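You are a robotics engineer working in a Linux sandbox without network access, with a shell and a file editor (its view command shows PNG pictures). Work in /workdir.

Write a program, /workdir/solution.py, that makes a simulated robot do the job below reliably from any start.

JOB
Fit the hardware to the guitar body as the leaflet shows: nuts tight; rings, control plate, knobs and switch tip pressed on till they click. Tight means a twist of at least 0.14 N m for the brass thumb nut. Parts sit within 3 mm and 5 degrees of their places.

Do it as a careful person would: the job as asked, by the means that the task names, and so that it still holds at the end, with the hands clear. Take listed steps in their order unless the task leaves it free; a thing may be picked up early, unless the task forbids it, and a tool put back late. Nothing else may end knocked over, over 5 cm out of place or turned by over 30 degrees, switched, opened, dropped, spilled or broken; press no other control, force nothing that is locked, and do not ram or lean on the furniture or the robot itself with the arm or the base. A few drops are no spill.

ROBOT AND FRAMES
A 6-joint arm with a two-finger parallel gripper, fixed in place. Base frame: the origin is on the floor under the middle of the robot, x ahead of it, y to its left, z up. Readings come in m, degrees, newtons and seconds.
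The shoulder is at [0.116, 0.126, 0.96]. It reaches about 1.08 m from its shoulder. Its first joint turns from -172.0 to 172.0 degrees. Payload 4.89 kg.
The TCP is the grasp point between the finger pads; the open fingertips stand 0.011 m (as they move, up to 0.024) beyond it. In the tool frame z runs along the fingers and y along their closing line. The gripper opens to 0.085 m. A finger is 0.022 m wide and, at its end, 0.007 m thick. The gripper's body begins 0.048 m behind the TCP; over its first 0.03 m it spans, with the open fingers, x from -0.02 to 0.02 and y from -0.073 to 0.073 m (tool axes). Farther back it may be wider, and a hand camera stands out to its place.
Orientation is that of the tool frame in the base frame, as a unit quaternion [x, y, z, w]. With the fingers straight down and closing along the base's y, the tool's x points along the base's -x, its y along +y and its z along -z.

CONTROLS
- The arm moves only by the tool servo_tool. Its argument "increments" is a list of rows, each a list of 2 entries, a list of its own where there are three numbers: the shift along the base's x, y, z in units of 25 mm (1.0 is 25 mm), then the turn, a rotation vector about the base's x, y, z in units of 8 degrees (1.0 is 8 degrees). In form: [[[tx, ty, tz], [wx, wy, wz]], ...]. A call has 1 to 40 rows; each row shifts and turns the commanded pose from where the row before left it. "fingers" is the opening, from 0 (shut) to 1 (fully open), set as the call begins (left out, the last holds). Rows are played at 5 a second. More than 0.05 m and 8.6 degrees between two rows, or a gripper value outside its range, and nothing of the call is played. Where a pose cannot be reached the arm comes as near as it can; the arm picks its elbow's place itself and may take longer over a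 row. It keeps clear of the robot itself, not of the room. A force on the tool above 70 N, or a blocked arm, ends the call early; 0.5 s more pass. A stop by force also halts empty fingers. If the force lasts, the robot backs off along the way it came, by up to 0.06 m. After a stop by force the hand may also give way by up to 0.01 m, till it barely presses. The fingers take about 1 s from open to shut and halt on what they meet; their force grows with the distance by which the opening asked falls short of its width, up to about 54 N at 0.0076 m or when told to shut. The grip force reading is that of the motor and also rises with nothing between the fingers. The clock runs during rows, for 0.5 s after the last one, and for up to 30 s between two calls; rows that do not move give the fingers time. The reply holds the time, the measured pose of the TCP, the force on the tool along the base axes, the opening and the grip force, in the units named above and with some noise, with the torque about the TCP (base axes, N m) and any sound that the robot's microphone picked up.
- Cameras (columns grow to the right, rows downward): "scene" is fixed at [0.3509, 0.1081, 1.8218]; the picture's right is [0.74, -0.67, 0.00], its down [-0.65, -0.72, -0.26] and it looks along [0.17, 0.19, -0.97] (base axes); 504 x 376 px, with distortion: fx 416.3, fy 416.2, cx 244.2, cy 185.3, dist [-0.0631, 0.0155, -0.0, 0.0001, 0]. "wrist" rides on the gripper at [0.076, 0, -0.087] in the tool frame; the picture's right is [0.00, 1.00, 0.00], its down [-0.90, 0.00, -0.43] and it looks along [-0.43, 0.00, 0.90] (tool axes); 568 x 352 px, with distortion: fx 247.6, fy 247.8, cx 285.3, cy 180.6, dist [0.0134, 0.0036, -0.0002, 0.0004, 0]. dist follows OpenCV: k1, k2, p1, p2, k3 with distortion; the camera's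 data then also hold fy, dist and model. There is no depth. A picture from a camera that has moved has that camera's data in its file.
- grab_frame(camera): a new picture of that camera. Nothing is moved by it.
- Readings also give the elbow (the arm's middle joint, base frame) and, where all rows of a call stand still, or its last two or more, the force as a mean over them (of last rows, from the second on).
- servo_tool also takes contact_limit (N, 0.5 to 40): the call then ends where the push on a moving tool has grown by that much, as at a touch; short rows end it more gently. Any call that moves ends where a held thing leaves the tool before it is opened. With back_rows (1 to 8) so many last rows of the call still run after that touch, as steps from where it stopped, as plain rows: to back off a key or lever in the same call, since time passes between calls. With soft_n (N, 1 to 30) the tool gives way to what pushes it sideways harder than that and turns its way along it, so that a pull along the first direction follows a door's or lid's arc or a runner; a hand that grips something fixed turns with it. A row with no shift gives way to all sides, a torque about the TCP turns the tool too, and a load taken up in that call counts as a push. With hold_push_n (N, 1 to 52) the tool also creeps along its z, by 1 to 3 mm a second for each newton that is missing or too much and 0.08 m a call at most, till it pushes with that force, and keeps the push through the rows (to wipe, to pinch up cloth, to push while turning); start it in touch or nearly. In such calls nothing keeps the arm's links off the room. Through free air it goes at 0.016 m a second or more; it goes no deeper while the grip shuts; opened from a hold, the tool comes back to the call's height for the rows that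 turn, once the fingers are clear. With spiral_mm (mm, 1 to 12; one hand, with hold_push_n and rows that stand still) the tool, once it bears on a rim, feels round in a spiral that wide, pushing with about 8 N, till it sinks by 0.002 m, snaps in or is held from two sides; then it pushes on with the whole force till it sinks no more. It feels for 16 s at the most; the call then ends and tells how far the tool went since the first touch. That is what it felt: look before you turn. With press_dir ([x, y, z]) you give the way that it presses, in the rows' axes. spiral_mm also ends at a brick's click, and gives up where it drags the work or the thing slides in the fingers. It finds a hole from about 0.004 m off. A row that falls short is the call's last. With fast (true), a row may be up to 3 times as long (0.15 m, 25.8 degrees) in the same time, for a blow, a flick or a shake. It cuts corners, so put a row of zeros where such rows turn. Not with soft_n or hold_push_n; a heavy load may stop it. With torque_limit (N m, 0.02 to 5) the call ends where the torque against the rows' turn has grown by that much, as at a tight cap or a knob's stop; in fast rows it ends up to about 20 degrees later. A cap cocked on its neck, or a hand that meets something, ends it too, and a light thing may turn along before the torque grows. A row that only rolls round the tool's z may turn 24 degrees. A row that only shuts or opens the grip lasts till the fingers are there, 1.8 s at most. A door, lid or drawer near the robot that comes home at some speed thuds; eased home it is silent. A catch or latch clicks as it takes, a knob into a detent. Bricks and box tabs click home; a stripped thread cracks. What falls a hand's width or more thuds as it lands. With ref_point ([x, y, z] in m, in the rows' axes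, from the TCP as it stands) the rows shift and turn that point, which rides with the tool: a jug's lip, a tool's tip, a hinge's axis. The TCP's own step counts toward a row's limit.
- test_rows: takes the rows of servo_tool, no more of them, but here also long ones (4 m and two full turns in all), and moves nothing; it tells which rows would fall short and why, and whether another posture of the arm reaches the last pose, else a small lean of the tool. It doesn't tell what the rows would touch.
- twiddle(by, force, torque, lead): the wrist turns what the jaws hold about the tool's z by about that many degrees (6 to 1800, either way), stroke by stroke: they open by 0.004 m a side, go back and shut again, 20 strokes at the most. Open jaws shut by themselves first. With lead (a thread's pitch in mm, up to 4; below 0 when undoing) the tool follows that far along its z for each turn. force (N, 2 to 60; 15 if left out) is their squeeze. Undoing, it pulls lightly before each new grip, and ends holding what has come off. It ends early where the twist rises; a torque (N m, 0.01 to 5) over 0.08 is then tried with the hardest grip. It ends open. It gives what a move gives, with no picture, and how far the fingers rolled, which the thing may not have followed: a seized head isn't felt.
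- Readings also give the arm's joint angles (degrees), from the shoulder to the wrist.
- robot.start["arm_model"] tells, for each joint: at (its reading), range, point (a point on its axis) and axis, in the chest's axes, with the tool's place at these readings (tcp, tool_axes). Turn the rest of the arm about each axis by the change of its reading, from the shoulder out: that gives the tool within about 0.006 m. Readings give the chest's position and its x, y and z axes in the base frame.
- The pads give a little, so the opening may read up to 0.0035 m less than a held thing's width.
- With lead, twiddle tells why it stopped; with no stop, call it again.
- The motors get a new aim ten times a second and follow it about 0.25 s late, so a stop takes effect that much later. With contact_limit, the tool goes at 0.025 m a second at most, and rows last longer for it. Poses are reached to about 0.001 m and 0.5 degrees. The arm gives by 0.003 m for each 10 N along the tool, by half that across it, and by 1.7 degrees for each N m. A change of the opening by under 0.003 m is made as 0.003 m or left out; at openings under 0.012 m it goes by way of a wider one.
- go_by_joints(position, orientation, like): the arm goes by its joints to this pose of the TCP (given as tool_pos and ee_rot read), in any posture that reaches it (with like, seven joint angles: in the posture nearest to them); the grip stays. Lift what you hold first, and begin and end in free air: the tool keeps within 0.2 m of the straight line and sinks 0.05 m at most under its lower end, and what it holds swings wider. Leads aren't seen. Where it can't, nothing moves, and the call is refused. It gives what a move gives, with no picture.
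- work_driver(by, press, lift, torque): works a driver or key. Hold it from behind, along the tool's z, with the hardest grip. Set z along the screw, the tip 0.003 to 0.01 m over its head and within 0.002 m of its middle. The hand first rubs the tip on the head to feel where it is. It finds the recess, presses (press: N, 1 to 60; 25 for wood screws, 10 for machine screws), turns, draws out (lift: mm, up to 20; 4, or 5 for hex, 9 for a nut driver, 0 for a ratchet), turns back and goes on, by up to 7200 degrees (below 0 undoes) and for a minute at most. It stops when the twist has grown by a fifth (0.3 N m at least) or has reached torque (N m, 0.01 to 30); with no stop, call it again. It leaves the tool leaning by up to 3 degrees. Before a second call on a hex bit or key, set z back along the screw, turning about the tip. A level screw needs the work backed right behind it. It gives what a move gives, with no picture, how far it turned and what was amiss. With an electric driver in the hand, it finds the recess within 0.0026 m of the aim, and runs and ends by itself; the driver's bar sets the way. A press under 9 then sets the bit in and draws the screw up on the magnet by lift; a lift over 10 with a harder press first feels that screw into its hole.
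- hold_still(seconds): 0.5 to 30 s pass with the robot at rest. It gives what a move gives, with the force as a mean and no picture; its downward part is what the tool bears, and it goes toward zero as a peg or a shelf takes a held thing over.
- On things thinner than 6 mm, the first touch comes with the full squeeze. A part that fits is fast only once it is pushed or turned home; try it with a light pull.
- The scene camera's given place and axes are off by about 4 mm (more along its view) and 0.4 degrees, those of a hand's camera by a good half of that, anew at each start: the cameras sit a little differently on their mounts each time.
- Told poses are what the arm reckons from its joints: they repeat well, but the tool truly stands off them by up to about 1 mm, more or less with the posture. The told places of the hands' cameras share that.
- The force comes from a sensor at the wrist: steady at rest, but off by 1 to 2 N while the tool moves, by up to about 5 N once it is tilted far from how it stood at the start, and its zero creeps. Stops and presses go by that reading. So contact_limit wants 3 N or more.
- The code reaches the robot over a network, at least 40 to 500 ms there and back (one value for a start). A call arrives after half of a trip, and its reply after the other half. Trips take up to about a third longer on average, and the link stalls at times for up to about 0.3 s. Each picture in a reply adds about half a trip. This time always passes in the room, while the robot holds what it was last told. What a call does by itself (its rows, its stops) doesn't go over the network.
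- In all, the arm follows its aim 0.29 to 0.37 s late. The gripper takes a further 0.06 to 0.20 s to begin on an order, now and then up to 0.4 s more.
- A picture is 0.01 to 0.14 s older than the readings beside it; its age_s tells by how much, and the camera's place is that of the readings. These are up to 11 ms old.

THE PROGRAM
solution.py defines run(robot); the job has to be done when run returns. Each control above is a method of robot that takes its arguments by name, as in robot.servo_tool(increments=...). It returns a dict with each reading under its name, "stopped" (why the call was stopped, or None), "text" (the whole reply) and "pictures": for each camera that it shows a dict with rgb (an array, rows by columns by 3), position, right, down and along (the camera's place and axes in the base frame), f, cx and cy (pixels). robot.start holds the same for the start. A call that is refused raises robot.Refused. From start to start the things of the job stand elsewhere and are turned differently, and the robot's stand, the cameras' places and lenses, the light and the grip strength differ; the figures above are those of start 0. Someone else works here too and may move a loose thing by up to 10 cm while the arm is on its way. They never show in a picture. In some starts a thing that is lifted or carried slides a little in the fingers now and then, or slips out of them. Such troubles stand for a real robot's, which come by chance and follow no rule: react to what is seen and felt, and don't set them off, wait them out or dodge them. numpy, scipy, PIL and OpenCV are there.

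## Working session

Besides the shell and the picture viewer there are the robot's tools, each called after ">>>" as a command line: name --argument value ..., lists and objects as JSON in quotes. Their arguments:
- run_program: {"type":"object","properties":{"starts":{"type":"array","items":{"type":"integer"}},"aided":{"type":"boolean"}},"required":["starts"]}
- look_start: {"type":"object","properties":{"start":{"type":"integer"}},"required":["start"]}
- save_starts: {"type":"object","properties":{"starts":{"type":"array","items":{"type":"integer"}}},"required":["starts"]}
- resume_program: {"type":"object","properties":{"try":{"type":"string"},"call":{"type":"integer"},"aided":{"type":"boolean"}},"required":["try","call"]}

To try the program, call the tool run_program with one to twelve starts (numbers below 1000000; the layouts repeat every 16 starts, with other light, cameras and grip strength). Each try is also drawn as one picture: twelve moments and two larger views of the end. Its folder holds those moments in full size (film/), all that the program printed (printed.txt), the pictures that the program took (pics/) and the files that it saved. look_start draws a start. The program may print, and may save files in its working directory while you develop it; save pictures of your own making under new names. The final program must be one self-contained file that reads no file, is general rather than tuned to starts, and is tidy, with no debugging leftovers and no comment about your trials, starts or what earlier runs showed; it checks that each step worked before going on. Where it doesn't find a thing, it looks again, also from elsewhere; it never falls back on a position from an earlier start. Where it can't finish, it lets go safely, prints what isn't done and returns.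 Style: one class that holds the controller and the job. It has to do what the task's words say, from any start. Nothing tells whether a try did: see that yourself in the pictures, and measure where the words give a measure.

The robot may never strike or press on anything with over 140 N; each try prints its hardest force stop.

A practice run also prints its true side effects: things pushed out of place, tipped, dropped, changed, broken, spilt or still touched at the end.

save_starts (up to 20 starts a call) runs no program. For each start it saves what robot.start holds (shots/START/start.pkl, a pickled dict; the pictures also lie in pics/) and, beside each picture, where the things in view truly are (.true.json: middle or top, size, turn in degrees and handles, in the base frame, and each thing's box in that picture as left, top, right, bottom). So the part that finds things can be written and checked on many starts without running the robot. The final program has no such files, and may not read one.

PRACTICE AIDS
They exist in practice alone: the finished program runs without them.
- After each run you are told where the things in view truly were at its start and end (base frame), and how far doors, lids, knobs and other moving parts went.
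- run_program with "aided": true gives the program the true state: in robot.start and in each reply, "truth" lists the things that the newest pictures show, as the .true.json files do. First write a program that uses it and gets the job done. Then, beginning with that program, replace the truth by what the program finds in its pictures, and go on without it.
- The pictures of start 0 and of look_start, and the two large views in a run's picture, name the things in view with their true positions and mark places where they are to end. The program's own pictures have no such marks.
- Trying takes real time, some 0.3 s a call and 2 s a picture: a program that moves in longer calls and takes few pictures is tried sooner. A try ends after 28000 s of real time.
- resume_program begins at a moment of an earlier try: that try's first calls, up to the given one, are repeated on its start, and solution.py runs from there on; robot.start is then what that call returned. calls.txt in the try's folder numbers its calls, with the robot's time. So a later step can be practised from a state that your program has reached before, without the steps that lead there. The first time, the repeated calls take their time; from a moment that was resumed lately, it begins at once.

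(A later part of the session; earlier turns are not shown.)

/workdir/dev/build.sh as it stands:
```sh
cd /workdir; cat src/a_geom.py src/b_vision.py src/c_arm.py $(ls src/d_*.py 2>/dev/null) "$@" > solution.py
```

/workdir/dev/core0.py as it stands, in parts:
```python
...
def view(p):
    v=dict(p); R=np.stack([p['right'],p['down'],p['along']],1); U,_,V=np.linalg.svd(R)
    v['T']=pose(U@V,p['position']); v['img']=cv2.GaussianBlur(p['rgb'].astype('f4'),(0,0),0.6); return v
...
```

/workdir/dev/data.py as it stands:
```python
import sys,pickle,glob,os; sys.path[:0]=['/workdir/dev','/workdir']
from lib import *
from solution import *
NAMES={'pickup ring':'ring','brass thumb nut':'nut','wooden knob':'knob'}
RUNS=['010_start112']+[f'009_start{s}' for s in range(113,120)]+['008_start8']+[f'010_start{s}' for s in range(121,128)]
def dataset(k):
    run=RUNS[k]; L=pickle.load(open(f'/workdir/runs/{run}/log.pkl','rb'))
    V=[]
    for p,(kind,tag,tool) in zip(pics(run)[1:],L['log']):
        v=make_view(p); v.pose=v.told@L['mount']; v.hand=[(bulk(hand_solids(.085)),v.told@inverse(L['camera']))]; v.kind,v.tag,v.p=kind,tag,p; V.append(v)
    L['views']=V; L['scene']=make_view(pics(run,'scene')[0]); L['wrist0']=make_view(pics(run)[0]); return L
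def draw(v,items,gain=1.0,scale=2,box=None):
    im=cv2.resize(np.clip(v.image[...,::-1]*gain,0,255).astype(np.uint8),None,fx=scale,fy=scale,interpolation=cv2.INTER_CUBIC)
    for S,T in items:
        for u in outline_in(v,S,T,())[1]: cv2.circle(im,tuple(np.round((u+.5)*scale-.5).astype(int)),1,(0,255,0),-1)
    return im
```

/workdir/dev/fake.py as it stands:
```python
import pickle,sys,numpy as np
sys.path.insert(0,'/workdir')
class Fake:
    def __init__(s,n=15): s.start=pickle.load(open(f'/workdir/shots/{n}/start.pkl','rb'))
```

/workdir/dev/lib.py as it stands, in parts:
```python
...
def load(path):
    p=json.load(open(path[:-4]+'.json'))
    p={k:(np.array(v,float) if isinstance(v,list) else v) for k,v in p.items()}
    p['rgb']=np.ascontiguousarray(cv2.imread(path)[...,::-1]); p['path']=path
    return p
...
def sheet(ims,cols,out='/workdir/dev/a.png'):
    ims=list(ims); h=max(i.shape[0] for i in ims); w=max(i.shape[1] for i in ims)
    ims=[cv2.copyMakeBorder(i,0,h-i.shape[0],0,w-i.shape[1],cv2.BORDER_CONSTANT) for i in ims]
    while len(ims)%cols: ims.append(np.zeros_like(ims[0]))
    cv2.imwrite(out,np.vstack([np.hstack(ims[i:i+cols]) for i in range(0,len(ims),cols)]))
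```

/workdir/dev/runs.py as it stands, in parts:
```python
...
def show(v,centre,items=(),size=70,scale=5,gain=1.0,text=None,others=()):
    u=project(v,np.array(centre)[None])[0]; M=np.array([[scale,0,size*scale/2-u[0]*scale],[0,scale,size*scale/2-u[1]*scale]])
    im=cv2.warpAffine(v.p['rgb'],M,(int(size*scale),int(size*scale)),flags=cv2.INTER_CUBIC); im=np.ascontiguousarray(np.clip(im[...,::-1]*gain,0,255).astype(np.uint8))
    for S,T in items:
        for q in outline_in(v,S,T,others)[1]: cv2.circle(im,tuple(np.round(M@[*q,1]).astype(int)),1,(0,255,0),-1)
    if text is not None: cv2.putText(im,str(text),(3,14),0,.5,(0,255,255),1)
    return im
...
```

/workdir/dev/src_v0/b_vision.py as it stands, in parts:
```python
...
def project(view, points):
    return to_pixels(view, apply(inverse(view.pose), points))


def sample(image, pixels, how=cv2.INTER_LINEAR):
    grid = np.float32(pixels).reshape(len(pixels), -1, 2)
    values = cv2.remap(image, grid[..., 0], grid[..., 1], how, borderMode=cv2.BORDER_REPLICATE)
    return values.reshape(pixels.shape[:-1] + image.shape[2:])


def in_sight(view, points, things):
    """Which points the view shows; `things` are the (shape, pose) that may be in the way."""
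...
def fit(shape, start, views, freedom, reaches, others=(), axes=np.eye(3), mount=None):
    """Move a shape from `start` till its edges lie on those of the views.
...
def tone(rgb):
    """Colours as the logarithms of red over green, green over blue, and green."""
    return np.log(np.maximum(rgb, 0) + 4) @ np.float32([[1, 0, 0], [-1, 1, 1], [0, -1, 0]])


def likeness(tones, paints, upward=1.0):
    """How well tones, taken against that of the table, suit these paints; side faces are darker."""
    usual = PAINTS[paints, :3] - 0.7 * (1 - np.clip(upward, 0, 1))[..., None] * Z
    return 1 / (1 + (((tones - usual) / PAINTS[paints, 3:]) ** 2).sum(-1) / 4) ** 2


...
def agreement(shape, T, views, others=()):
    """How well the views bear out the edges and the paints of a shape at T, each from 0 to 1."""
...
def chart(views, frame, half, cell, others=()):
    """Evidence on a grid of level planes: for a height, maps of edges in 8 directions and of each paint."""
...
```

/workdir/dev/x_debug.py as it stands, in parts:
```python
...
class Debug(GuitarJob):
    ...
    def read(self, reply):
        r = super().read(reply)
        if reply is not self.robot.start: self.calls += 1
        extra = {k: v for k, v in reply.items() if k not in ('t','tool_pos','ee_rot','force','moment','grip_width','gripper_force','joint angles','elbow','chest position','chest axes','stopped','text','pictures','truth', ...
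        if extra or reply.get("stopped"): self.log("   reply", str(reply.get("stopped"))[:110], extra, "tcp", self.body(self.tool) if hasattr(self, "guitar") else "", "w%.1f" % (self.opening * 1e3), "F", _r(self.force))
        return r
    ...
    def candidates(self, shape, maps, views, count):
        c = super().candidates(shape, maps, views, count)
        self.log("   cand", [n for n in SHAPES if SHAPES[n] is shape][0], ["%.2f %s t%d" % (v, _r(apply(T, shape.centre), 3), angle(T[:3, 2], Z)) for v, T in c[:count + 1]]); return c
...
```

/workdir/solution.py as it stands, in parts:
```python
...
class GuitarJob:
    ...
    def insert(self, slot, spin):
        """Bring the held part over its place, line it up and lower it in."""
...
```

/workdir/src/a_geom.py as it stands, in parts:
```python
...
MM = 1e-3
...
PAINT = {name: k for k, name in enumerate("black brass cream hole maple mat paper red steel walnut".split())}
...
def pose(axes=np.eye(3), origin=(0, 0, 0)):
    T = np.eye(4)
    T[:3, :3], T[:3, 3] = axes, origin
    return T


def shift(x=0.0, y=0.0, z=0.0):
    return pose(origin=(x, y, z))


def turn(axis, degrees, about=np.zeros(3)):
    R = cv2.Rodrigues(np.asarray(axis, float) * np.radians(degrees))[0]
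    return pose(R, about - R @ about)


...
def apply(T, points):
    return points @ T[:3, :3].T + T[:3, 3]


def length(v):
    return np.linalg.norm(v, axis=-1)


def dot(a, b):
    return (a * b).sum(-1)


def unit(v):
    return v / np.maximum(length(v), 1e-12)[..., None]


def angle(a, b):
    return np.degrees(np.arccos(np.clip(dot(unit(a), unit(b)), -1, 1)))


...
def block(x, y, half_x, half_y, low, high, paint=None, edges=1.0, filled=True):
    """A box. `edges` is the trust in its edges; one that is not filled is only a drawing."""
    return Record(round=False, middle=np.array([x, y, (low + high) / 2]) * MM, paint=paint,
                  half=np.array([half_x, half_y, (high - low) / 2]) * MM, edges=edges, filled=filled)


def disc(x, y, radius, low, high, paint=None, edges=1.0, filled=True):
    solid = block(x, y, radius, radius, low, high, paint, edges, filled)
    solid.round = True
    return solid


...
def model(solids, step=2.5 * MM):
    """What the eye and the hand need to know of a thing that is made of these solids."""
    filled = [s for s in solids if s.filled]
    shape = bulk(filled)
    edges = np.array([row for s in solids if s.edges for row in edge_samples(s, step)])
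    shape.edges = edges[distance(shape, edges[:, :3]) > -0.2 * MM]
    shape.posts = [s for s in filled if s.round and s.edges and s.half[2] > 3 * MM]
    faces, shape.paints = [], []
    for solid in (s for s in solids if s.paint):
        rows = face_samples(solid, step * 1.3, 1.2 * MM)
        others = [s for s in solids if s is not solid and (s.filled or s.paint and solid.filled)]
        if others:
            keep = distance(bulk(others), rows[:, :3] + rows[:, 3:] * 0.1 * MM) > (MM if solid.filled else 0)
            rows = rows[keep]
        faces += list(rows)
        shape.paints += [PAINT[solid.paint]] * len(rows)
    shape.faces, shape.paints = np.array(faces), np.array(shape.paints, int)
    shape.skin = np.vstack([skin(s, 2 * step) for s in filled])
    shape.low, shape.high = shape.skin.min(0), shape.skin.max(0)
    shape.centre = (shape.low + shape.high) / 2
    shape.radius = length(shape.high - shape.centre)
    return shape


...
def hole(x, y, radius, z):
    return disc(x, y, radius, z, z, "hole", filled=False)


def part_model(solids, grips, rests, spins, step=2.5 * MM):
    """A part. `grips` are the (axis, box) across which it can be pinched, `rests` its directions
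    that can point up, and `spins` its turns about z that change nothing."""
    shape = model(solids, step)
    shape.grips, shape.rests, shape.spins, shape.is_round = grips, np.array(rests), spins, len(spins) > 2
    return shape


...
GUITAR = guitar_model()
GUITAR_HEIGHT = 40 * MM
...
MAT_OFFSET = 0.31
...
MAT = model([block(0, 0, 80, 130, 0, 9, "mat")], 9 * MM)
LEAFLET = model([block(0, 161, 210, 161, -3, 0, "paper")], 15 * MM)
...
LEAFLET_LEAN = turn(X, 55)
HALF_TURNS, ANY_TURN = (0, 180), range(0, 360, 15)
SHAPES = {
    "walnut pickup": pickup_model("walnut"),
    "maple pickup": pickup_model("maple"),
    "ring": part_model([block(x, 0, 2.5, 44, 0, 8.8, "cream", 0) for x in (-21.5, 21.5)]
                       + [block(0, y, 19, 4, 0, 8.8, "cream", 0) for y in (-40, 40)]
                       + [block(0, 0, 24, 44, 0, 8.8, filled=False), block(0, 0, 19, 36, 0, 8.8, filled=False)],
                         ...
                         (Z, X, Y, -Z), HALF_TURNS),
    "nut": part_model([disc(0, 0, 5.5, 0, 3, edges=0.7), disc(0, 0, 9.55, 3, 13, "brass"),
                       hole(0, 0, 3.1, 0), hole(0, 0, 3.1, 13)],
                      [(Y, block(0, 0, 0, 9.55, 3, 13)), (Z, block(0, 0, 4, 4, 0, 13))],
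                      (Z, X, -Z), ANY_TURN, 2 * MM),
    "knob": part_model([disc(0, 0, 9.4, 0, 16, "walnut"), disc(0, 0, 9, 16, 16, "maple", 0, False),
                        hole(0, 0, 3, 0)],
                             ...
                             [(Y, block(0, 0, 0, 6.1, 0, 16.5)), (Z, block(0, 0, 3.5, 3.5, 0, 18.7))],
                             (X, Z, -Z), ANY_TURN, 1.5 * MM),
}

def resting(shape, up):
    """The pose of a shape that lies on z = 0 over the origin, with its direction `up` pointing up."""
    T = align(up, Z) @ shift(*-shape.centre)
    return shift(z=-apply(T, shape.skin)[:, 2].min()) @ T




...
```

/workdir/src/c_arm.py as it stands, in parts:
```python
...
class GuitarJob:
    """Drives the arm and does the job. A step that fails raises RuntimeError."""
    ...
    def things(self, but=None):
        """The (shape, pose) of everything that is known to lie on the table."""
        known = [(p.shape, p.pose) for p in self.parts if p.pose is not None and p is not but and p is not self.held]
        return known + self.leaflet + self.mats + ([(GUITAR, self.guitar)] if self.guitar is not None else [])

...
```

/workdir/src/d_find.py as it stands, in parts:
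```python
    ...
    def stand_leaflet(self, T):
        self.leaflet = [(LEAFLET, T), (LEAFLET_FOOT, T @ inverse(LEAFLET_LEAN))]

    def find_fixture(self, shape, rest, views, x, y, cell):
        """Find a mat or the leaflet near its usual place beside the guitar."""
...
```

View /workdir/dev/a.png

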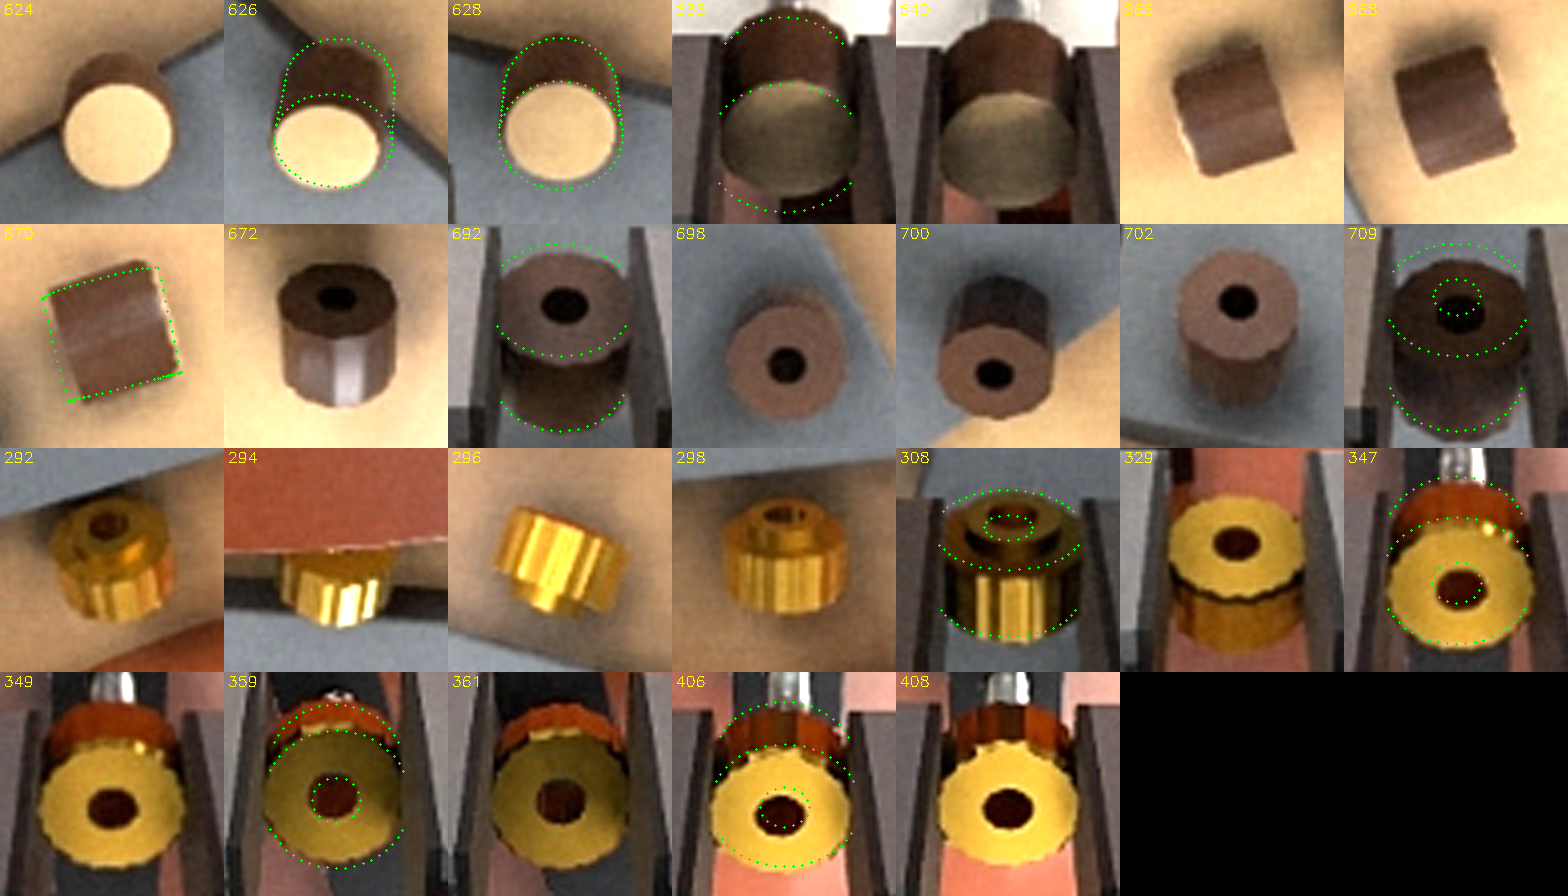

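```bash
cd /workdir/dev; python - <<'E'
from data import *
L=dataset(4); print(L.keys()); print([(v.kind,v.tag) for v in L['views']][5:]); print(type(L['truth']), str(L['truth'])[:400])
E
cat t_spot.py | head -30
```

```text
dict_keys(['log', 'guitar', 'mount', 'truth', 'camera', 'views', 'scene', 'wrist0'])
[('survey', 0.32), ('survey', 0.32), ('survey', 0.32), ('part', {'name': 'maple pickup', 'centre': [0.774, 0.301, 0.762], 'size': [0.036, 0.07, 0.026], 'yaw': -45.0, 'tilt': 0, 'foot_top_z': [0.749, 0.775]}), ('part', {'name': 'maple pickup', 'centre': [0.774, 0.301, 0.762], 'size': [0.036, 0.07, 0.026], 'yaw': -45.0, 'tilt': 0, 'foot_top_z': [0.749, 0.775]}), ('part', {'name': 'pickup ring', 'centre': [0.664, 0.223, 0.753], 'size': [0.048, 0.088, 0.009], 'yaw': 27.0, 'tilt': 0, 'foot_top_z': [0.749, 0.758]}), ('part', {'name': 'pickup ring', 'centre': [0.664, 0.223, 0.753], 'size': [0.048, 0.088, 0.009], 'yaw': 27.0, 'tilt': 0, 'foot_top_z': [0.749, 0.758]}), ('part', {'name': 'walnut pickup', 'centre': [0.862, 0.2, 0.76], 'size': [0.036, 0.07, 0.026], 'yaw': -144.0, 'tilt': 11, 'foot_top_z': [0.74, 0.78]}), ('part', {'name': 'walnut pickup', 'centre': [0.862, 0.2, 0.76], 'size': [0.036, 0.07, 0.026], 'yaw': -144.0, 'tilt': 11, 'foot_top_z': [0.74, 0.78]}), ('part', {'name': 'pickup ring', 'centre': [0.787, 0.165, 0.753], 'size': [0.048, 0.088, 0.009], 'yaw': 47.0, 'tilt': 0, 'foot_top_z': [0.749, 0.758]}), ('part', {'name': 'pickup ring', 'centre': [0.787, 0.165, 0.753], 'size': [0.048, 0.088, 0.009], 'yaw': 47.0, 'tilt': 0, 'foot_top_z': [0.749, 0.758]}), ('survey', -0.31), ('survey', -0.31), ('survey', -0.31), ('part', {'name': 'brass thumb nut', 'centre': [0.454, 0.757, 0.746], 'size': [0.02, 0.02, 0.013], 'yaw': 41.0, 'tilt': 0, 'foot_top_z': [0.74, 0.753]}),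 ('part', {'name': 'brass thumb nut', 'centre': [0.454, 0.757, 0.746], 'size': [0.02, 0.02, 0.013], 'yaw': 41.0, 'tilt': 0, 'foot_top_z': [0.74, 0.753]}), ('part', {'name': 'bridge', 'centre': [0.284, 0.751, 0.755], 'size': [0.014, 0.088, 0.014], 'yaw': -12.0, 'tilt': 16, 'foot_top_z': [0.74, 0.769]}), ('part', {'name': 'bridge', 'centre': [0.284, 0.751, 0.755], 'size': [0.014, 0.088, 0.014], 'yaw': -12.0, 'tilt': 16, 'foot_top_z': [0.74, 0.769]}), ('part', {'name': 'tailpiece', 'centre': [0.359, 0.706, 0.755], 'size': [0.018, 0.104, 0.012], 'yaw': -45.0, 'tilt': 0, 'foot_top_z': [0.749, 0.761]}), ('part', {'name': 'tailpiece', 'centre': [0.359, 0.706, 0.755], 'size': [0.018, 0.104, 0.012], 'yaw': -45.0, 'tilt': 0, 'foot_top_z': [0.749, 0.761]}), ('part', {'name': 'wooden knob', 'centre': [0.155, 0.647, 0.749], 'size': [0.019, 0.019, 0.016], 'yaw': -132.0, 'tilt': 90, 'foot_top_z': [0.736, 0.761]}), ('part', {'name': 'wooden knob', 'centre': [0.155, 0.647, 0.749], 'size': [0.019, 0.019, 0.016], 'yaw': -132.0, 'tilt': 90, 'foot_top_z': [0.736, 0.761]}), ('part', {'name': 'control plate', 'centre': [0.293, 0.64, 0.764], 'size': [0.108, 0.03, 0.03], 'yaw': -45.0, 'tilt': 0, 'foot_top_z': [0.749, 0.779]}), ('part', {'name': 'control plate', 'centre': [0.293, 0.64, 0.764], 'size': [0.108, 0.03, 0.03], 'yaw': -45.0, 'tilt': 0, 'foot_top_z': [0.749, 0.779]}), ('part', {'name': 'wooden knob', 'centre': [0.192, 0.595, 0.757], 'size': [0.019, 0.019, 0.016], 'yaw': 83.0, 'tilt': 0, 'foot_top_z': [0.749, 0.765]}), ('part', {'name': 'wooden knob', 'centre': [0.192, 0.595, 0.757], 'size': [0.019, 0.019, 0.016], 'yaw': 83.0, 'tilt': 0, 'foot_top_z': [0.749, 0.765]}), ('part', {'name': 'brass thumb nut', 'centre': [0.369, 0.583, 0.749], 'size': [0.02, 0.02, 0.013], 'yaw': -140.0, 'tilt':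 90, 'foot_top_z': [0.736, 0.762]}), ('part', {'name': 'brass thumb nut', 'centre': [0.369, 0.583, 0.749], 'size': [0.02, 0.02, 0.013], 'yaw': -140.0, 'tilt': 90, 'foot_top_z': [0.736, 0.762]}), ('part', {'name': 'switch tip', 'centre': [0.319, 0.534, 0.746], 'size': [0.012, 0.012, 0.019], 'yaw': 104.0, 'tilt': 90, 'foot_top_z': [0.738, 0.754]}), ('part', {'name': 'switch tip', 'centre': [0.319, 0.534, 0.746], 'size': [0.012, 0.012, 0.019], 'yaw': 104.0, 'tilt': 90, 'foot_top_z': [0.738, 0.754]})]
<class 'list'> [{'name': 'guitar body', 'centre': [0.562, 0.471, 0.773], 'size': [0.357, 0.27, 0.065], 'yaw': -47.0, 'tilt': 0, 'foot_top_z': [0.74, 0.805]}, {'name': 'maple pickup', 'centre': [0.774, 0.301, 0.762], 'size': [0.036, 0.07, 0.026], 'yaw': -45.0, 'tilt': 0, 'foot_top_z': [0.749, 0.775]}, {'name': 'walnut pickup', 'centre': [0.862, 0.2, 0.76], 'size': [0.036, 0.07, 0.026], 'yaw': -144.0, 'tilt': 11, 
from t_search import *
from fake import Fake
def mkjob(L):
    job=GuitarJob(Fake()); job.guitar=L['guitar']; job.table=job.guitar[2,3]-.04
    job.parts=[Record(name=n,shape=SHAPES[n],pose=None) for n in ['walnut pickup','maple pickup','ring','ring','tailpiece','bridge','nut','nut','control plate','knob','knob','switch tip']]
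    return job
def mats(job,L):
    V=[v for v in L['views'] if v.kind in('survey','cal')]
    T=job.find_fixture(LEAFLET,LEAFLET_LEAN,V,0,.2,.006); job.fixtures=[(LEAFLET,T),(LEAFLET_FOOT,T@inverse(LEAFLET_LEAN))]
    out=['leaflet',np.round(apply(inverse(job.guitar),T[:3,3])*1000),round(yaw_of(T),1),np.round(agreement(LEAFLET,T,V),2)]
    for x in (.32,-.31):
        V=[v for v in L['views'] if v.kind=='survey' and v.tag==x]
        T=job.find_fixture(MAT,np.eye(4),V,x,0,.003); job.fixtures.append((MAT,T))
        tr=[t for t in L['truth'] if t['name'].endswith('board') and length(T[:2,3]-t['centre'][:2])<.1]
        out+=[np.round(apply(inverse(job.guitar),T[:3,3])*1000),round(yaw_of(T)),np.round(agreement(MAT,T,V),2),*[np.round((T[:2,3]-t['centre'][:2])*1000,1) for t in tr]]
    print(' mat',*out)
def report(job,L,n):
    S=SHAPES[n]; tr=[t for t in L['truth'] if NAMES.get(t['name'],t['name'])==n]; out=[]
    for s,T in job.ranking[n][:len(tr)+2]:
        d=min(length(apply(T,S.centre)-t['centre']) for t in tr)*1000
        out.append('%s%.2f/%d'%('*' if d<7 else '',s,angle(T[:3,2],Z)))
    ok=all(p.pose is not None and min(length(apply(p.pose,S.centre)-t['centre']) for t in tr)<.006 for p in job.parts if p.name==n)
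    return '%s %s %s %s'%('' if ok else 'BAD',n[:6],[t['tilt'] for t in tr],' '.join(out))
if __name__=='__main__':
  for k in map(int,sys.argv[1:]):
    L=prep(k); job=mkjob(L); t0=time.time(); mats(job,L)
    for x,names in ((.32,list(SHAPES)[:3]),(-.31,list(SHAPES)[3:])):
        V=[v for v in L['views'] if v.kind=='survey' and v.tag==x]
        job.spot([p for p in job.parts if p.name in names],V,job.on_guitar(x*1.1,.03),(.2,.27))
    print(k,'t %.0f'%(time.time()-t0),' |'.join(report(job,L,n) for n in SHAPES),flush=True)
```

```bash
cd /workdir/dev; cat fake.py; cat > bench.py <<'E'
from data import *
from fake import Fake
import time
def prep(k):
    """job with guitar, fixtures and tone for layout k, and its dataset"""
    L=dataset(k); job=GuitarJob(Fake()); job.guitar=L['guitar']; job.table=job.guitar[2,3]-.04
    f=f'/workdir/dev/cache_{k}.pkl'
    if not os.path.exists(f):
        views=[v for v in L['views'] if v.kind=='cal']
        grid = np.array(list(product(np.arange(-0.5, 0.5, 0.01), np.arange(-0.18, 0.17, 0.01), [-GUITAR_HEIGHT])))
        bare = (GUITAR.outline(grid) > 0.02) & ((abs(abs(grid[:, 0]) - MAT_OFFSET) > 0.11) | (abs(grid[:, 1]) > 0.16))
        points = apply(job.guitar, grid[bare])
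        t=np.median(np.vstack([tone(sample(view.image, project(view, points)))[in_sight(view, points, [(GUITAR, job.guitar)])] for view in views]), 0)
        for v in L['views']: v.table=t
        V=[v for v in L['views'] if v.kind in('survey','cal')]
        leaf=job.find_fixture(LEAFLET,LEAFLET_LEAN,V,0,.2,.006)
        mats=[job.find_fixture(MAT,np.eye(4),[v for v in V if v.kind=='survey' and v.tag*x>0],x,0,.003) for x in (-.31,.31)]
        pickle.dump((t,leaf,mats),open(f,'wb'))
    job.tone,leaf,mats=pickle.load(open(f,'rb')); job.stand_leaflet(leaf); job.mats=[(MAT,T) for T in mats]
    for v in L['views']: v.table=job.tone
    return job,L
def groups(L):
    out={}
    for v in L['views']:
        if v.kind=='part': out.setdefault(str(v.tag),[]).append(v)
    return [(NAMES.get(V[0].tag['name'],V[0].tag['name']),V[0].tag,V) for V in out.values()]
def close(job,name,centre,V):
    S=SHAPES[name]; frame=pose(job.guitar[:3,:3],[*centre[:2],job.table])
    maps=chart(V,frame,(S.radius+.03,)*2,MM,job.leaflet[:1]+[(GUITAR,job.guitar)])
    return job.candidates(S,maps,V,1)
if __name__=='__main__':
    res={}
    for k in map(int,sys.argv[2:]):
        job,L=prep(k)
        for i,(name,t,V) in enumerate(groups(L)):
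            if name in ('nut','knob','switch tip'): res[k,i]=close(job,name,t['centre'],V)[0]
    pickle.dump(res,open(f'/workdir/dev/small_{sys.argv[1]}.pkl','wb'))
E
(time python bench.py a 0 1 2 3 4 5 6 7) 2>&1 | tail -4 & (python bench.py b 8 9 10 11 12 13 14 15 2>&1 | tail -4); wait
```

```text
import pickle,sys,numpy as np
sys.path.insert(0,'/workdir')
class Fake:
    def __init__(s,n=15): s.start=pickle.load(open(f'/workdir/shots/{n}/start.pkl','rb'))

real	1m36.982s
user	1m35.254s
sys	0m0.644s
```

```bash
cd /workdir/dev; cat > fitsmall.py <<'E'
from bench import *
res={**pickle.load(open('small_a.pkl','rb')),**pickle.load(open('small_b.pkl','rb'))}
name=sys.argv[1]
M={'knob':(lambda r,h,rc,hc,rh:model([disc(0,0,r,0,h,"walnut"),disc(0,0,rc,h,hc,"maple"),hole(0,0,rh,0)],2*MM),[9.1,15.2,8.4,16,3.]),
   'switch tip':(lambda r,h,rc,hc,rh:model([disc(0,0,r,0,h,"cream"),disc(0,0,rc,h,hc,"cream"),hole(0,0,rh,0)],1.5*MM),[6.1,16.5,4.5,18.7,2.]),
   'nut':(lambda r,h,rc,hc,rh:model([disc(0,0,rc,0,h,edges=.7),disc(0,0,r,h,hc,"brass"),hole(0,0,rh,0),hole(0,0,rh,hc)],2*MM),[9.55,3,5.5,13,3.1])}
make,P=M[name]; G=[]
def refit(S,T,V,floor,things):
    c=apply(T,S.centre); T=shift(z=floor-apply(T,S.skin)[:,2].min())@T
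    T=fit(S,T,V,(2,2,.4,.05,.05,4),(2,1.5,1.2),things); return agreement(S,T,V,things)[0],T
S=make(*P)
for k in range(16):
    job,L=prep(k)
    for i,(n,t,V) in enumerate(groups(L)):
        if n==name and t['tilt'] in (0,90) and (t['tilt'] or k%2):
            v,T=res[k,i]
            if length(apply(T,S.centre)-t['centre'])>.004: print('off',k,i,v); continue
            floor=apply(T,SHAPES[name].skin)[:,2].min(); things=job.things()
            tr=[refit(S,T@turn(X,a,S.centre),V,floor,things) for a in ((0,180) if t['tilt'] else (0,))]
            if t['tilt']: print(k,np.round([x[0] for x in tr],2),end='; ')
            G.append((max(tr,key=lambda x:x[0])[1],V,floor,things))
print(len(G))
def val(P):
    S=make(*P); return np.mean([refit(S,*g)[0] for g in G])
best=val(P); print(best)
for step in (.4,.2,.1):
    for j in range(len(P)):
        for sgn in (1,-1):
            moved=False
            while True:
                Q=list(P); Q[j]+=sgn*step
                if name!='nut' and Q[3]-Q[1]<.05: break
                v=val(Q)
                if v<=best: break
                P,best,moved=Q,v,True
            if moved: break
    print(step,np.round(P,2),round(best,3),flush=True)
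E
(python fitsmall.py knob; python fitsmall.py nut) > k.txt 2>&1 & python fitsmall.py "switch tip"; wait; cat k.txt
```

```text
0 [0.52 0.45]; 1 [0.53 0.4 ]; 2 [0.64 0.52]; 3 [0.56 0.41]; 4 [0.6  0.51]; off 5 7 0.11235203164734409
6 [0.54 0.44]; 7 [0.58 0.43]; 8 [0.62 0.48]; 9 [0.59 0.49]; 10 [0.61 0.4 ]; 11 [0.53 0.41]; 12 [0.4  0.44]; 13 [0.71 0.49]; 14 [0.57 0.5 ]; 15 [0.56 0.57]; 15
0.5749339658392228
0.4 [ 6.1 18.1  4.5 18.3  2. ] 0.63
0.2 [ 6.1 17.9  4.9 18.3  2. ] 0.643
0.1 [ 6.2 17.8  4.8 18.3  2. ] 0.647
4 [0.62 0.7 ]; off 5 11 0.3696252232918431
14 [0.61 0.7 ]; 17
0.6948667823705723
0.4 [ 8.7 15.6  8.4 16.   3. ] 0.742
0.2 [ 8.5 15.8  8.4 16.   3.2] 0.758
0.1 [ 8.5 15.9  8.4 16.   3.2] 0.762
off 3 4 0.005074248321951445
4 [0.59 0.26]; 10 [0.49 0.2 ]; 16
0.6054790486151687
0.4 [ 9.15  2.2   5.1  13.4   3.1 ] 0.628
0.2 [ 9.15  2.4   5.1  13.4   3.1 ] 0.629
0.1 [ 9.15  2.3   5.1  13.4   3.  ] 0.631
```

```bash
cd /workdir; python - <<'E'
p='src/a_geom.py'; s=open(p).read()
a=s.index('    "nut": part_model('); b=s.index('def resting(')
s=s[:a]+'''    "nut": part_model([disc(0, 0, 5.2, 0, 2.7, edges=0.7), disc(0, 0, 9.3, 2.7, 13.2, "brass"),
                       hole(0, 0, 3.1, 0), hole(0, 0, 3.1, 13.2)],
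                      [(Y, block(0, 0, 0, 9.55, 3, 13)), (Z, block(0, 0, 4, 4, 0, 13))],
                      ANY_TURN, 2 * MM),
    "knob": part_model([disc(0, 0, 9, 0, 16, "walnut", 0), disc(0, 0, 8.5, 0, 16, filled=False),
                        disc(0, 0, 8.5, 16, 16, "maple", 0, False), hole(0, 0, 3.1, 0)],
                       [(Y, block(0, 0, 0, 9.1, 0, 16)), (Z, block(0, 0, 7, 7, 0, 16))],
                       ANY_TURN, 2 * MM),
    "switch tip": part_model([disc(0, 0, 6.1, 0, 17.4, "cream"), disc(0, 0, 4.8, 17.4, 18.5, "cream", 0.5),
                              hole(0, 0, 2, 0)],
                             [(Y, block(0, 0, 0, 6.1, 0, 17.4)), (Z, block(0, 0, 3.5, 3.5, 0, 18.5))],
                             ANY_TURN, 1.5 * MM),
}


'''.replace('''                      ANY_TURN, 2 * MM),
    "knob"''','''                      (Z, X, -Z), ANY_TURN, 2 * MM),
    "knob"''').replace('''                       ANY_TURN, 2 * MM),
    "switch''','''                       (Z, X, -Z), ANY_TURN, 2 * MM),
    "switch''').replace("                             ANY_TURN, 1.5","                             (X, Z, -Z), ANY_TURN, 1.5")+s[b:]
s=s.replace("shape.posts = [s for s in filled if s.round and s.edges and s.half[2] > 3 * MM]","shape.posts = [s for s in solids if s.round and s.edges and s.half[2] > 3 * MM]")
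open(p,'w').write(s)
E
grep -n "def hidden" -A3 src/a_geom.py >/dev/null; bash dev/build.sh; cd dev; cat > t2.py <<'E'
from bench import *
res={}
for k in map(int,sys.argv[2:]):
    job,L=prep(k)
    for i,(name,t,V) in enumerate(groups(L)):
        res[k,i]=close(job,name,t['centre'],V)[:3]
pickle.dump(res,open(f'/workdir/dev/all_{sys.argv[1]}.pkl','wb'))
E
python t2.py a 0 1 2 3 4 5 6 7 & python t2.py b 8 9 10 11 12 13 14 15; wait
cat > t3.py <<'E'
from bench import *
res={**pickle.load(open('all_a.pkl','rb')),**pickle.load(open('all_b.pkl','rb'))}
names=list(PAINT); st={}; sc={}
for k in range(16):
    job,L=prep(k)
    for i,(n,t,V) in enumerate(groups(L)):
        S=SHAPES[n]; v,T=res[k,i][0]; d=length(apply(T,S.centre)-t['centre'])*1e3
        if d>2.5 or abs(angle(T[:3,2],Z)-t['tilt'])>4: print('BAD',k,i,n,'%.2f d%.1f'%(v,d),t['tilt'],round(angle(T[:3,2],Z))); continue
        sc.setdefault(n,[]).append(v)
        points, normals = apply(T, S.faces[:, :3]), S.faces[:, 3:] @ T[:3, :3].T
        for view in V:
            seen = dot(unit(view.pose[:3, 3] - points), normals) > 0.35
            seen[seen] = in_sight(view, points[seen] + normals[seen] * 0.2 * MM, [(S, T), *job.things()])
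            if not seen.any(): continue
            tones = tone(sample(view.image, project(view, points[seen]))) - view.table
            for p in set(S.paints[seen]):
                for up in (0,1):
                    m=(S.paints[seen]==p)&((normals[seen,2]>.5)==up)
                    if m.any(): st.setdefault((n,names[p],up),[]).append([*np.median(tones[m],0),likeness(tones[m],S.paints[seen][m],normals[seen,2][m]).mean()])
for n in sc: print(n,np.round(np.percentile(sc[n],[0,10,50]),2))
for key in sorted(st):
    a=np.array(st[key]); print(key,len(a),np.round(np.median(a,0),2),np.round(a.std(0),2), 'p10 %.2f'%np.percentile(a[:,3],10))
E
python t3.py
```

```text
BAD 2 2 walnut pickup 0.50 d3.2 17 12
BAD 3 4 nut 0.00 d28.4 0 90
BAD 5 7 switch tip 0.06 d39.5 90 0
BAD 5 11 knob 0.67 d48.4 90 0
BAD 6 5 bridge 0.34 d3.1 90 90
BAD 8 0 maple pickup 0.65 d2.8 0 0
BAD 8 1 walnut pickup 0.34 d4.2 11 170
BAD 8 2 ring 0.84 d77.9 0 0
BAD 8 6 bridge 0.45 d2.8 90 90
BAD 8 7 tailpiece 0.59 d2.5 0 0
BAD 8 8 control plate 0.66 d3.0 0 0
BAD 9 2 ring 0.90 d78.9 0 0
BAD 9 7 nut 0.17 d3.0 29 155
BAD 11 1 walnut pickup 0.33 d2.5 13 6
BAD 11 2 ring 0.73 d42.6 0 0
BAD 14 1 ring 0.89 d80.4 0 0
walnut pickup [0.55 0.58 0.63]
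ring [0.63 0.73 0.82]
maple pickup [0.47 0.53 0.6 ]
nut [0.21 0.35 0.47]
bridge [0.48 0.54 0.64]
tailpiece [0.52 0.57 0.65]
knob [0.5  0.61 0.7 ]
control plate [0.57 0.66 0.73]
switch tip [0.43 0.45 0.53]
('bridge', 'brass', 0) 23 [-0.05  0.06 -0.25  0.16] [0.09 0.19 0.31 0.13] p10 0.09
('bridge', 'brass', 1) 28 [0.05 0.66 0.09 0.88] [0.05 0.14 0.27 0.17] p10 0.57
('bridge', 'hole', 1) 28 [-0.13 -0.16 -1.39  0.7 ] [0.07 0.12 0.38 0.13] p10 0.53
('bridge', 'steel', 0) 13 [-0.21 -0.29 -0.76  0.28] [0.07 0.1  0.28 0.12] p10 0.13
('bridge', 'steel', 1) 28 [-0.16 -0.26  0.2   0.7 ] [0.02 0.02 0.27 0.14] p10 0.48
('control plate', 'black', 0) 27 [-0.15 -0.3  -1.47  0.52] [0.04 0.04 0.18 0.11] p10 0.35
('control plate', 'black', 1) 30 [-0.17 -0.3  -1.06  0.77] [0.02 0.02 0.14 0.09] p10 0.64
('control plate', 'steel', 0) 10 [-0.18 -0.27 -0.43  0.84] [0.01 0.01 0.08 0.05] p10 0.78
('control plate', 'steel', 1) 30 [-0.17 -0.27  0.25  0.84] [0.01 0.01 0.2  0.1 ] p10 0.77
('knob', 'maple', 1) 58 [-0.04 -0.01  0.21  0.82] [0.01 0.02 0.12 0.09] p10 0.70
('knob', 'walnut', 0) 33 [ 0.18  0.04 -1.46  0.33] [0.03 0.09 0.18 0.19] p10 0.18
('knob', 'walnut', 1) 4 [ 0.11 -0.11 -0.76  0.56] [0.04 0.05 0.11 0.11] p10 0.47
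('maple pickup', 'maple', 0) 11 [ 0.01  0.05 -0.46  0.45] [0.03 0.03 0.21 0.19] p10 0.22
('maple pickup', 'maple', 1) 30 [-0.02  0.03  0.2   0.81] [0.01 0.02 0.08 0.06] p10 0.75
('maple pickup', 'steel', 0) 15 [-0.08 -0.1   0.15  0.06] [0.02 0.04 0.11 0.04] p10 0.03
('maple pickup', 'steel', 1) 30 [-0.16 -0.25  0.31  0.8 ] [0.02 0.03 0.19 0.17] p10 0.43
('nut', 'brass', 0) 32 [ 0.24  1.09 -0.73  0.23] [0.11 0.29 0.28 0.21] p10 0.15
('nut', 'brass', 1) 60 [ 0.06  0.7  -0.04  0.82] [0.06 0.17 0.32 0.22] p10 0.50
('nut', 'hole', 0) 30 [ 0.09  0.71 -0.49  0.08] [0.09 0.16 0.42 0.03] p10 0.07
('nut', 'hole', 1) 57 [ 0.27  0.6  -1.79  0.25] [0.19 0.37 0.54 0.21] p10 0.09
('ring', 'cream', 0) 55 [-0.11 -0.09 -0.57  0.42] [0.02 0.03 0.23 0.17] p10 0.24
('ring', 'cream', 1) 56 [-0.13 -0.14  0.33  0.94] [0.01 0.01 0.09 0.05] p10 0.84
('switch tip', 'cream', 0) 24 [-0.09 -0.09 -0.34  0.43] [0.04 0.05 0.3  0.22] p10 0.10
('switch tip', 'cream', 1) 30 [-0.12 -0.13  0.24  0.76] [0.01 0.02 0.12 0.1 ] p10 0.63
('switch tip', 'hole', 0) 3 [-0.09 -0.03 -0.46  0.14] [0.05 0.04 0.26 0.06] p10 0.13
('tailpiece', 'black', 0) 14 [-0.25 -0.35 -1.99  0.41] [0.02 0.03 0.23 0.11] p10 0.26
('tailpiece', 'black', 1) 30 [-0.17 -0.35 -1.21  0.83] [0.02 0.01 0.29 0.11] p10 0.66
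('tailpiece', 'hole', 1) 30 [-0.22 -0.36 -2.96  0.39] [0.07 0.12 0.42 0.14] p10 0.28
('walnut pickup', 'steel', 0) 16 [-0.11 -0.24 -0.12  0.43] [0.02 0.01 0.13 0.12] p10 0.30
('walnut pickup', 'steel', 1) 26 [-0.18 -0.27  0.27  0.9 ] [0.01 0.01 0.15 0.07] p10 0.76
('walnut pickup', 'walnut', 0) 12 [ 0.13  0.01 -1.2   0.5 ] [0.03 0.06 0.21 0.14] p10 0.37
('walnut pickup', 'walnut', 1) 26 [ 0.07 -0.15 -0.69  0.72] [0.02 0.03 0.14 0.14] p10 0.58
```

```bash
cd /workdir/dev; cat > t4.py <<'E'
from bench import *
from runs import show
res={**pickle.load(open('all_a.pkl','rb')),**pickle.load(open('all_b.pkl','rb'))}
ims=[]
for k,i in ((2,2),(8,1),(11,1),(6,5),(9,7)):
    job,L=prep(k); n,t,V=groups(L)[i]
    for v in V: ims.append(show(v,t['centre'],[(SHAPES[n],res[k,i][0][1])],size=150 if n!='nut' else 60,scale=2 if n!='nut' else 5,gain=1.3,text=f'{k}',others=job.things()))
sheet(ims,5)
E
python t4.py
```

```text
(no output)
```

View /workdir/dev/a.png

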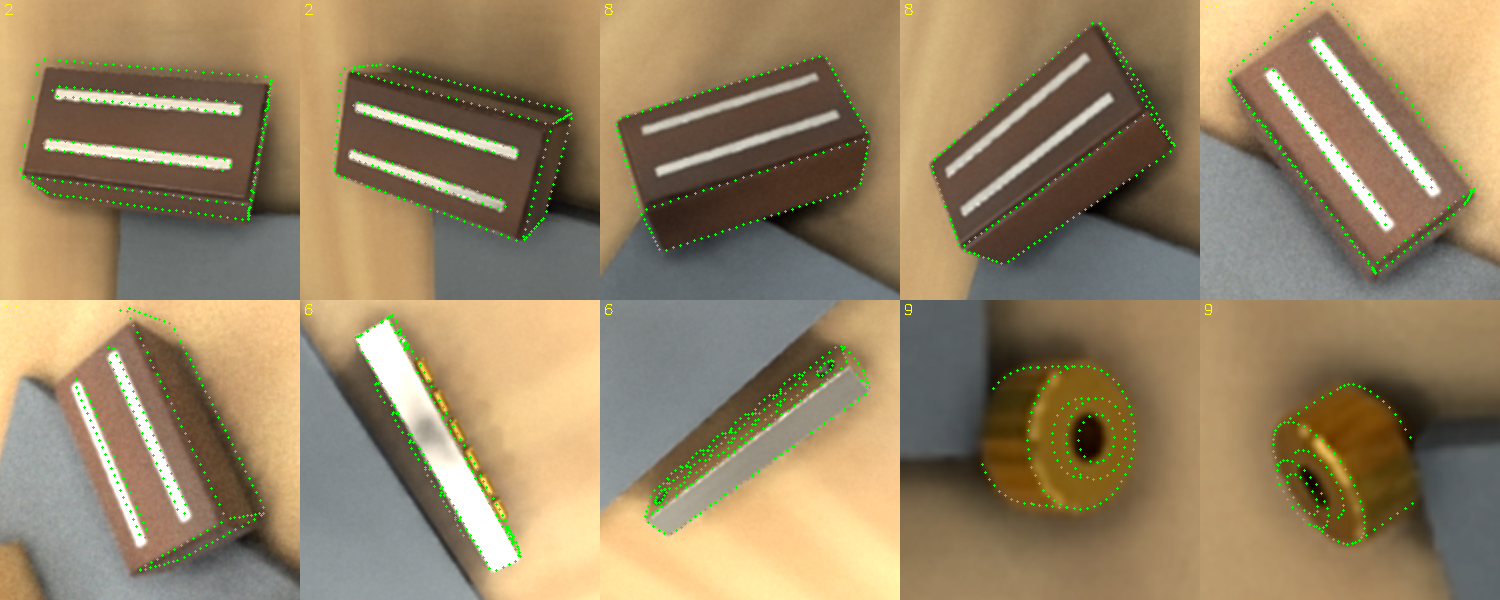

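```bash
cd /workdir; cat > dev/ins.py <<'E'
import re,sys,glob
for d in sys.argv[1:]:
    name=None; out=[]
    for l in open(d+'/log.txt'):
        if '] insert ' in l: name=l.split('insert ')[1].strip(); cur=[name[:6]]; out.append(cur); n=0
        elif name and 'inhand' in l:
            m=re.findall(r'\[([^\]]*)\]',l); cur.append('(%s|%s|%s)'%(m[1].replace(',',''),m[2].split(',')[1].strip(),m[3].split(',')[0]))
        elif name and 'lower' in l and n==0:
            m=re.findall(r'\[([^\]]*)\]',l); cur.append('->'+' '.join(m[2].split(', ')[:3])); n=1
        elif name and 'push' in l and 'spiral' in l: cur.append('SPIRAL')
        elif name and ('inspect' in l or 'TROUBLE' in l): cur.append('ok' if 'True' in l else 'FAIL'); name=None
    print(d); print('\n'.join('  '+' '.join(c) for c in out if len(c)>2))
E
python dev/ins.py runs/015_start0 runs/015_start2 runs/015_start6 | cut -c1-120 | head -44
```

```text
runs/015_start0
  walnut (0.3 -0.0 -0.1|-0.6|0.59) (0.5 -0.0 -0.5|0.4|0.55) ->-0.3 -0.0 -11.5 ok
  maple  (0.2 0.0 -0.2|-0.2|0.55) (0.0 0.0 -0.0|0.1|0.54) ->-0.1 0.0 -0.4 SPIRAL ok
  ring (0.8 -0.1 3.7|-0.7|0.3) (-0.0 0.0 0.0|-0.0|0.74) ->-0.3 0.5 1.8 ok
  ring (-0.0 -0.0 -0.4|-0.7|0.71) (0.0 -0.0 -0.0|0.1|0.73) ->-0.3 0.5 1.8 ok
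  tailpi (-0.9 -0.0 0.7|-0.6|0.64) (-0.2 -0.0 0.5|-0.4|0.64) ->-0.7 0.0 2.3 ok
  bridge (0.1 -0.0 -0.2|-0.7|0.63) (0.1 -0.0 -0.2|0.2|0.66) ->-0.5 0.5 4.4 ok
  nut (-0.6 -0.0 -0.1|2.0|0.47) (0.2 0.0 -0.1|0.7|0.47) ->-0.3 -0.2 20.2 ok
  nut (0.3 -0.1 0.2|2.8|0.42) (0.2 -0.0 -0.0|1.1|0.47) ->-0.5 -0.3 19.6 ok
  knob (-1.3 -0.0 3.0|3.1|0.19) (0.1 -0.4 0.3|1.6|0.25) ->0.4 -0.2 10.9 SPIRAL SPIRAL FAIL
  knob (-2.1 -0.1 2.8|3.0|0.19) (-0.0 0.4 0.1|1.3|0.19) ->0.4 -1.2 11.5 SPIRAL FAIL
  knob (-1.9 -0.0 2.6|-2.5|0.22) (-0.2 -0.1 0.3|-0.3|0.26) ->0.1 -0.5 4.6 FAIL
  knob (-0.6 0.0 0.5|18.0|0.23) (-0.0 -0.1 -0.1|-0.2|0.24) ->-0.2 0.2 4.3 ok
runs/015_start2
  walnut (0.4 -0.4 0.9|1.2|0.42) (-0.1 -0.0 0.2|0.3|0.43) ->0.0 -0.3 -12.1 ok
  ring (-0.1 -0.4 -0.1|0.1|0.73) (0.0 -0.0 0.0|0.0|0.77) ->-0.3 0.8 1.5 ok
  ring (-1.2 -0.4 -0.3|0.1|0.73) (-0.0 -0.0 0.1|-0.0|0.76) ->-0.0 0.2 1.7 ok
  tailpi (-0.6 -0.5 0.5|-0.5|0.75) (-0.1 -0.0 0.2|-0.1|0.75) ->0.3 0.4 1.8 ok
  bridge (-0.9 -0.3 -0.2|-0.8|0.63) (-0.0 -0.1 -0.0|0.0|0.63) ->-0.1 0.8 4.1 ok
  nut (0.9 -0.6 0.1|-0.2|0.42) (0.3 -0.0 -0.2|-0.2|0.42) ->0.3 0.2 20.3 ok
  nut (-1.0 -0.5 -0.1|1.6|0.41) (-0.0 -0.1 0.1|1.3|0.43) ->-0.6 -0.0 20.1 ok
  contro (-1.9 -0.4 -0.1|2.3|0.61) (0.0 -0.0 -0.2|0.4|0.59) ->-0.7 -0.9 -9.2 ok
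  knob (-1.9 -0.3 2.8|3.0|0.22) (-0.2 -0.2 0.3|0.6|0.25) ->0.1 0.4 14.4 SPIRAL ok
  knob (-1.7 -0.3 2.9|3.5|0.19) (-0.2 -0.1 0.3|1.0|0.27) ->0.2 -0.1 14.2 SPIRAL ok
runs/015_start6
  walnut (-1.8 -0.2 0.3|2.1|0.59) (0.1 -0.0 -0.0|-0.1|0.57) ->-0.1 -0.4 -11.8 ok
  maple  (0.4 -0.3 -0.3|-1.0|0.37) (-0.3 0.0 0.3|-1.0|0.41) ->0.2 -0.4 -0.0 SPIRAL ok
  ring (-0.1 -0.2 0.5|0.3|0.71) (-0.0 -0.0 0.1|-0.0|0.72) ->0.1 0.2 1.7 ok
  ring (-0.3 -0.2 0.2|-0.0|0.65) (0.0 0.0 -0.0|0.0|0.72) ->0.3 0.3 1.7 ok
  tailpi (-1.1 -0.3 0.6|-0.7|0.69) (-0.2 -0.0 0.3|-0.1|0.67) ->0.3 0.4 1.1 ok
  nut (-1.1 -0.4 -0.0|0.6|0.41) (-0.2 -0.0 0.2|1.1|0.43) ->0.0 -0.2 19.8 ok
  nut (-0.1 -0.3 0.0|1.3|0.35) (-0.1 -0.1 0.1|0.7|0.37) ->-0.0 0.0 20.3 ok
  switch (-0.9 -0.2 -0.2|0.4|0.17) (0.2 -0.1 -0.1|1.0|0.17) ->0.1 0.5 8.4 FAIL
  knob (-2.0 -0.3 -0.3|3.1|0.24) (0.1 -0.0 0.2|1.3|0.24) ->-0.2 -0.1 5.3 FAIL
  knob (-1.0 -0.0 3.0|3.1|0.2) (-0.1 -0.2 0.3|0.9|0.24) ->0.0 0.7 10.2 SPIRAL SPIRAL FAIL
  knob (0.3 -0.0 6.1|1.2|0.05) (0.1 -0.1 -0.0|0.9|0.17) ->0.0 0.4 4.8 FAIL
  knob (-2.2 -0.3 2.7|2.9|0.21) (-1.6 -0.2 2.7|1.6|0.2) ->0.4 0.6 8.4 SPIRAL FAIL
  knob (-2.2 -0.3 2.7|2.7|0.2) (-0.2 -0.2 0.2|0.5|0.24) ->0.2 0.2 10.1 SPIRAL SPIRAL FAIL
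  knob (-0.4 -0.2 0.4|10.4|0.19) (0.0 0.1 0.2|1.0|0.2) ->-0.2 0.1 11.6 SPIRAL SPIRAL FAIL
  knob (-0.8 0.1 3.0|3.1|0.18) (-0.1 -0.1 0.3|1.2|0.25) ->0.1 -0.3 3.9 FAIL
```

```bash
cd /workdir; grep -h "twist\|rolled" runs/015_start[06]/log.txt | cut -c1-250 | head -12; grep -h "push.*hold_push_n': [245]" -B1 runs/015_start2/log.txt | cut -c1-150 | head -20; python -c "
import sys; sys.path.insert(0,'dev')
from fake import Fake
from solution import *
j=GuitarJob(Fake()); print(j.arm)"
```

```text
[280 t574]    reply None {'fingers rolled': 1130.0, 'strokes': 7} tcp [-111.4, -42.3, 45.7] w29.5 F [-0.6, 0.2, 0.1]
[281 t637]    reply None {'fingers rolled': 900.0, 'strokes': 6} tcp [-111.5, -41.9, 43.4] w29.5 F [-0.6, 0.1, 0.4]
[282 t662]    reply the twist at the wrist rose to the torque asked for {'fingers rolled': 116.0, 'strokes': 3} tcp [-111.2, -42.1, 43.4] w28.5 F [-0.6, 0.2, 0.2]
[332 t811]    reply None {'fingers rolled': 1130.0, 'strokes': 7} tcp [-111.8, 40.9, 45.1] w29.5 F [-0.9, -0.3, 0.5]
[333 t874]    reply None {'fingers rolled': 900.0, 'strokes': 6} tcp [-111.1, 41.1, 42.2] w29.5 F [-0.4, -0.0, 0.2]
[334 t899]    reply the twist at the wrist rose to the torque asked for {'fingers rolled': 116.0, 'strokes': 3} tcp [-111.2, 40.6, 41.9] w28.5 F [-0.4, 0.0, 0.1]
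[403 t986]    reply None {'fingers rolled': 1130.0, 'strokes': 7} tcp [-110.6, -41.1, 44.2] w28.4 F [0.2, -1.0, 0.4]
[404 t1050]    reply None {'fingers rolled': 900.0, 'strokes': 6} tcp [-110.4, -41.4, 42.3] w28.4 F [0.4, -0.9, 0.2]
[405 t1076]    reply the twist at the wrist rose to the torque asked for {'fingers rolled': 138.0, 'strokes': 3} tcp [-110.7, -41.2, 42.1] w28.4 F [0.1, -0.5, 0.0]
[463 t1247]    reply None {'fingers rolled': 1130.0, 'strokes': 7} tcp [-110.9, 40.7, 46.0] w28.4 F [0.0, -0.8, 0.6]
[464 t1310]    reply None {'fingers rolled': 900.0, 'strokes': 6} tcp [-111.1, 40.6, 43.7] w28.4 F [0.2, -0.0, 0.5]
[465 t1336]    reply the twist at the wrist rose to the torque asked for {'fingers rolled': 132.0, 'strokes': 3} tcp [-111.0, 40.2, 43.7] w28.4 F [0.4, -0.3, 0.8]
[213 t709]    lower [-10.1, -0.8, 37.5] -> [-10.1, -0.6, 33.1] touch F [0.5, 0.4, 1.0]
[214 t711]    push {'hold_push_n': 25} [-10.0, 0.1, 32.7] F [-3.1, -1.8, 22.2]
[216 t715]    reply None {'heard': 'snap'} tcp [-10.4, -0.4, 31.7] w40.3 F [-7.0, -6.0, 38.1]
[216 t715]    push {'hold_push_n': 40} [-10.4, -0.4, 31.7] F [-7.6, -5.2, 38.3]
--
[263 t794]    reply None {'heard': 'snap'} tcp [65.8, 0.6, 32.0] w39.2 F [-2.2, -3.4, 21.1]
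[263 t794]    push {'hold_push_n': 25} [65.8, 0.6, 32.0] F [-3.2, -2.4, 21.2]
--
[534 t1580]    reply None {'heard': 'snap'} tcp [-65.9, -95.0, 26.4] w14.8 F [-1.9, -4.5, 22.0]
[534 t1580]    push {'hold_push_n': 25} [-65.9, -95.0, 26.4] F [-3.3, -4.2, 22.0]
namespace(base=array([0.0601, 0.    , 0.9601]), roll=173.0, offset=np.float64(0.1336103), upper=np.float64(0.42495648379538914), fore=np.float64(0.39199981819890406), wrist=np.float64(0.09995969999999998), hand=np.float64(0.24202975999999998))
```

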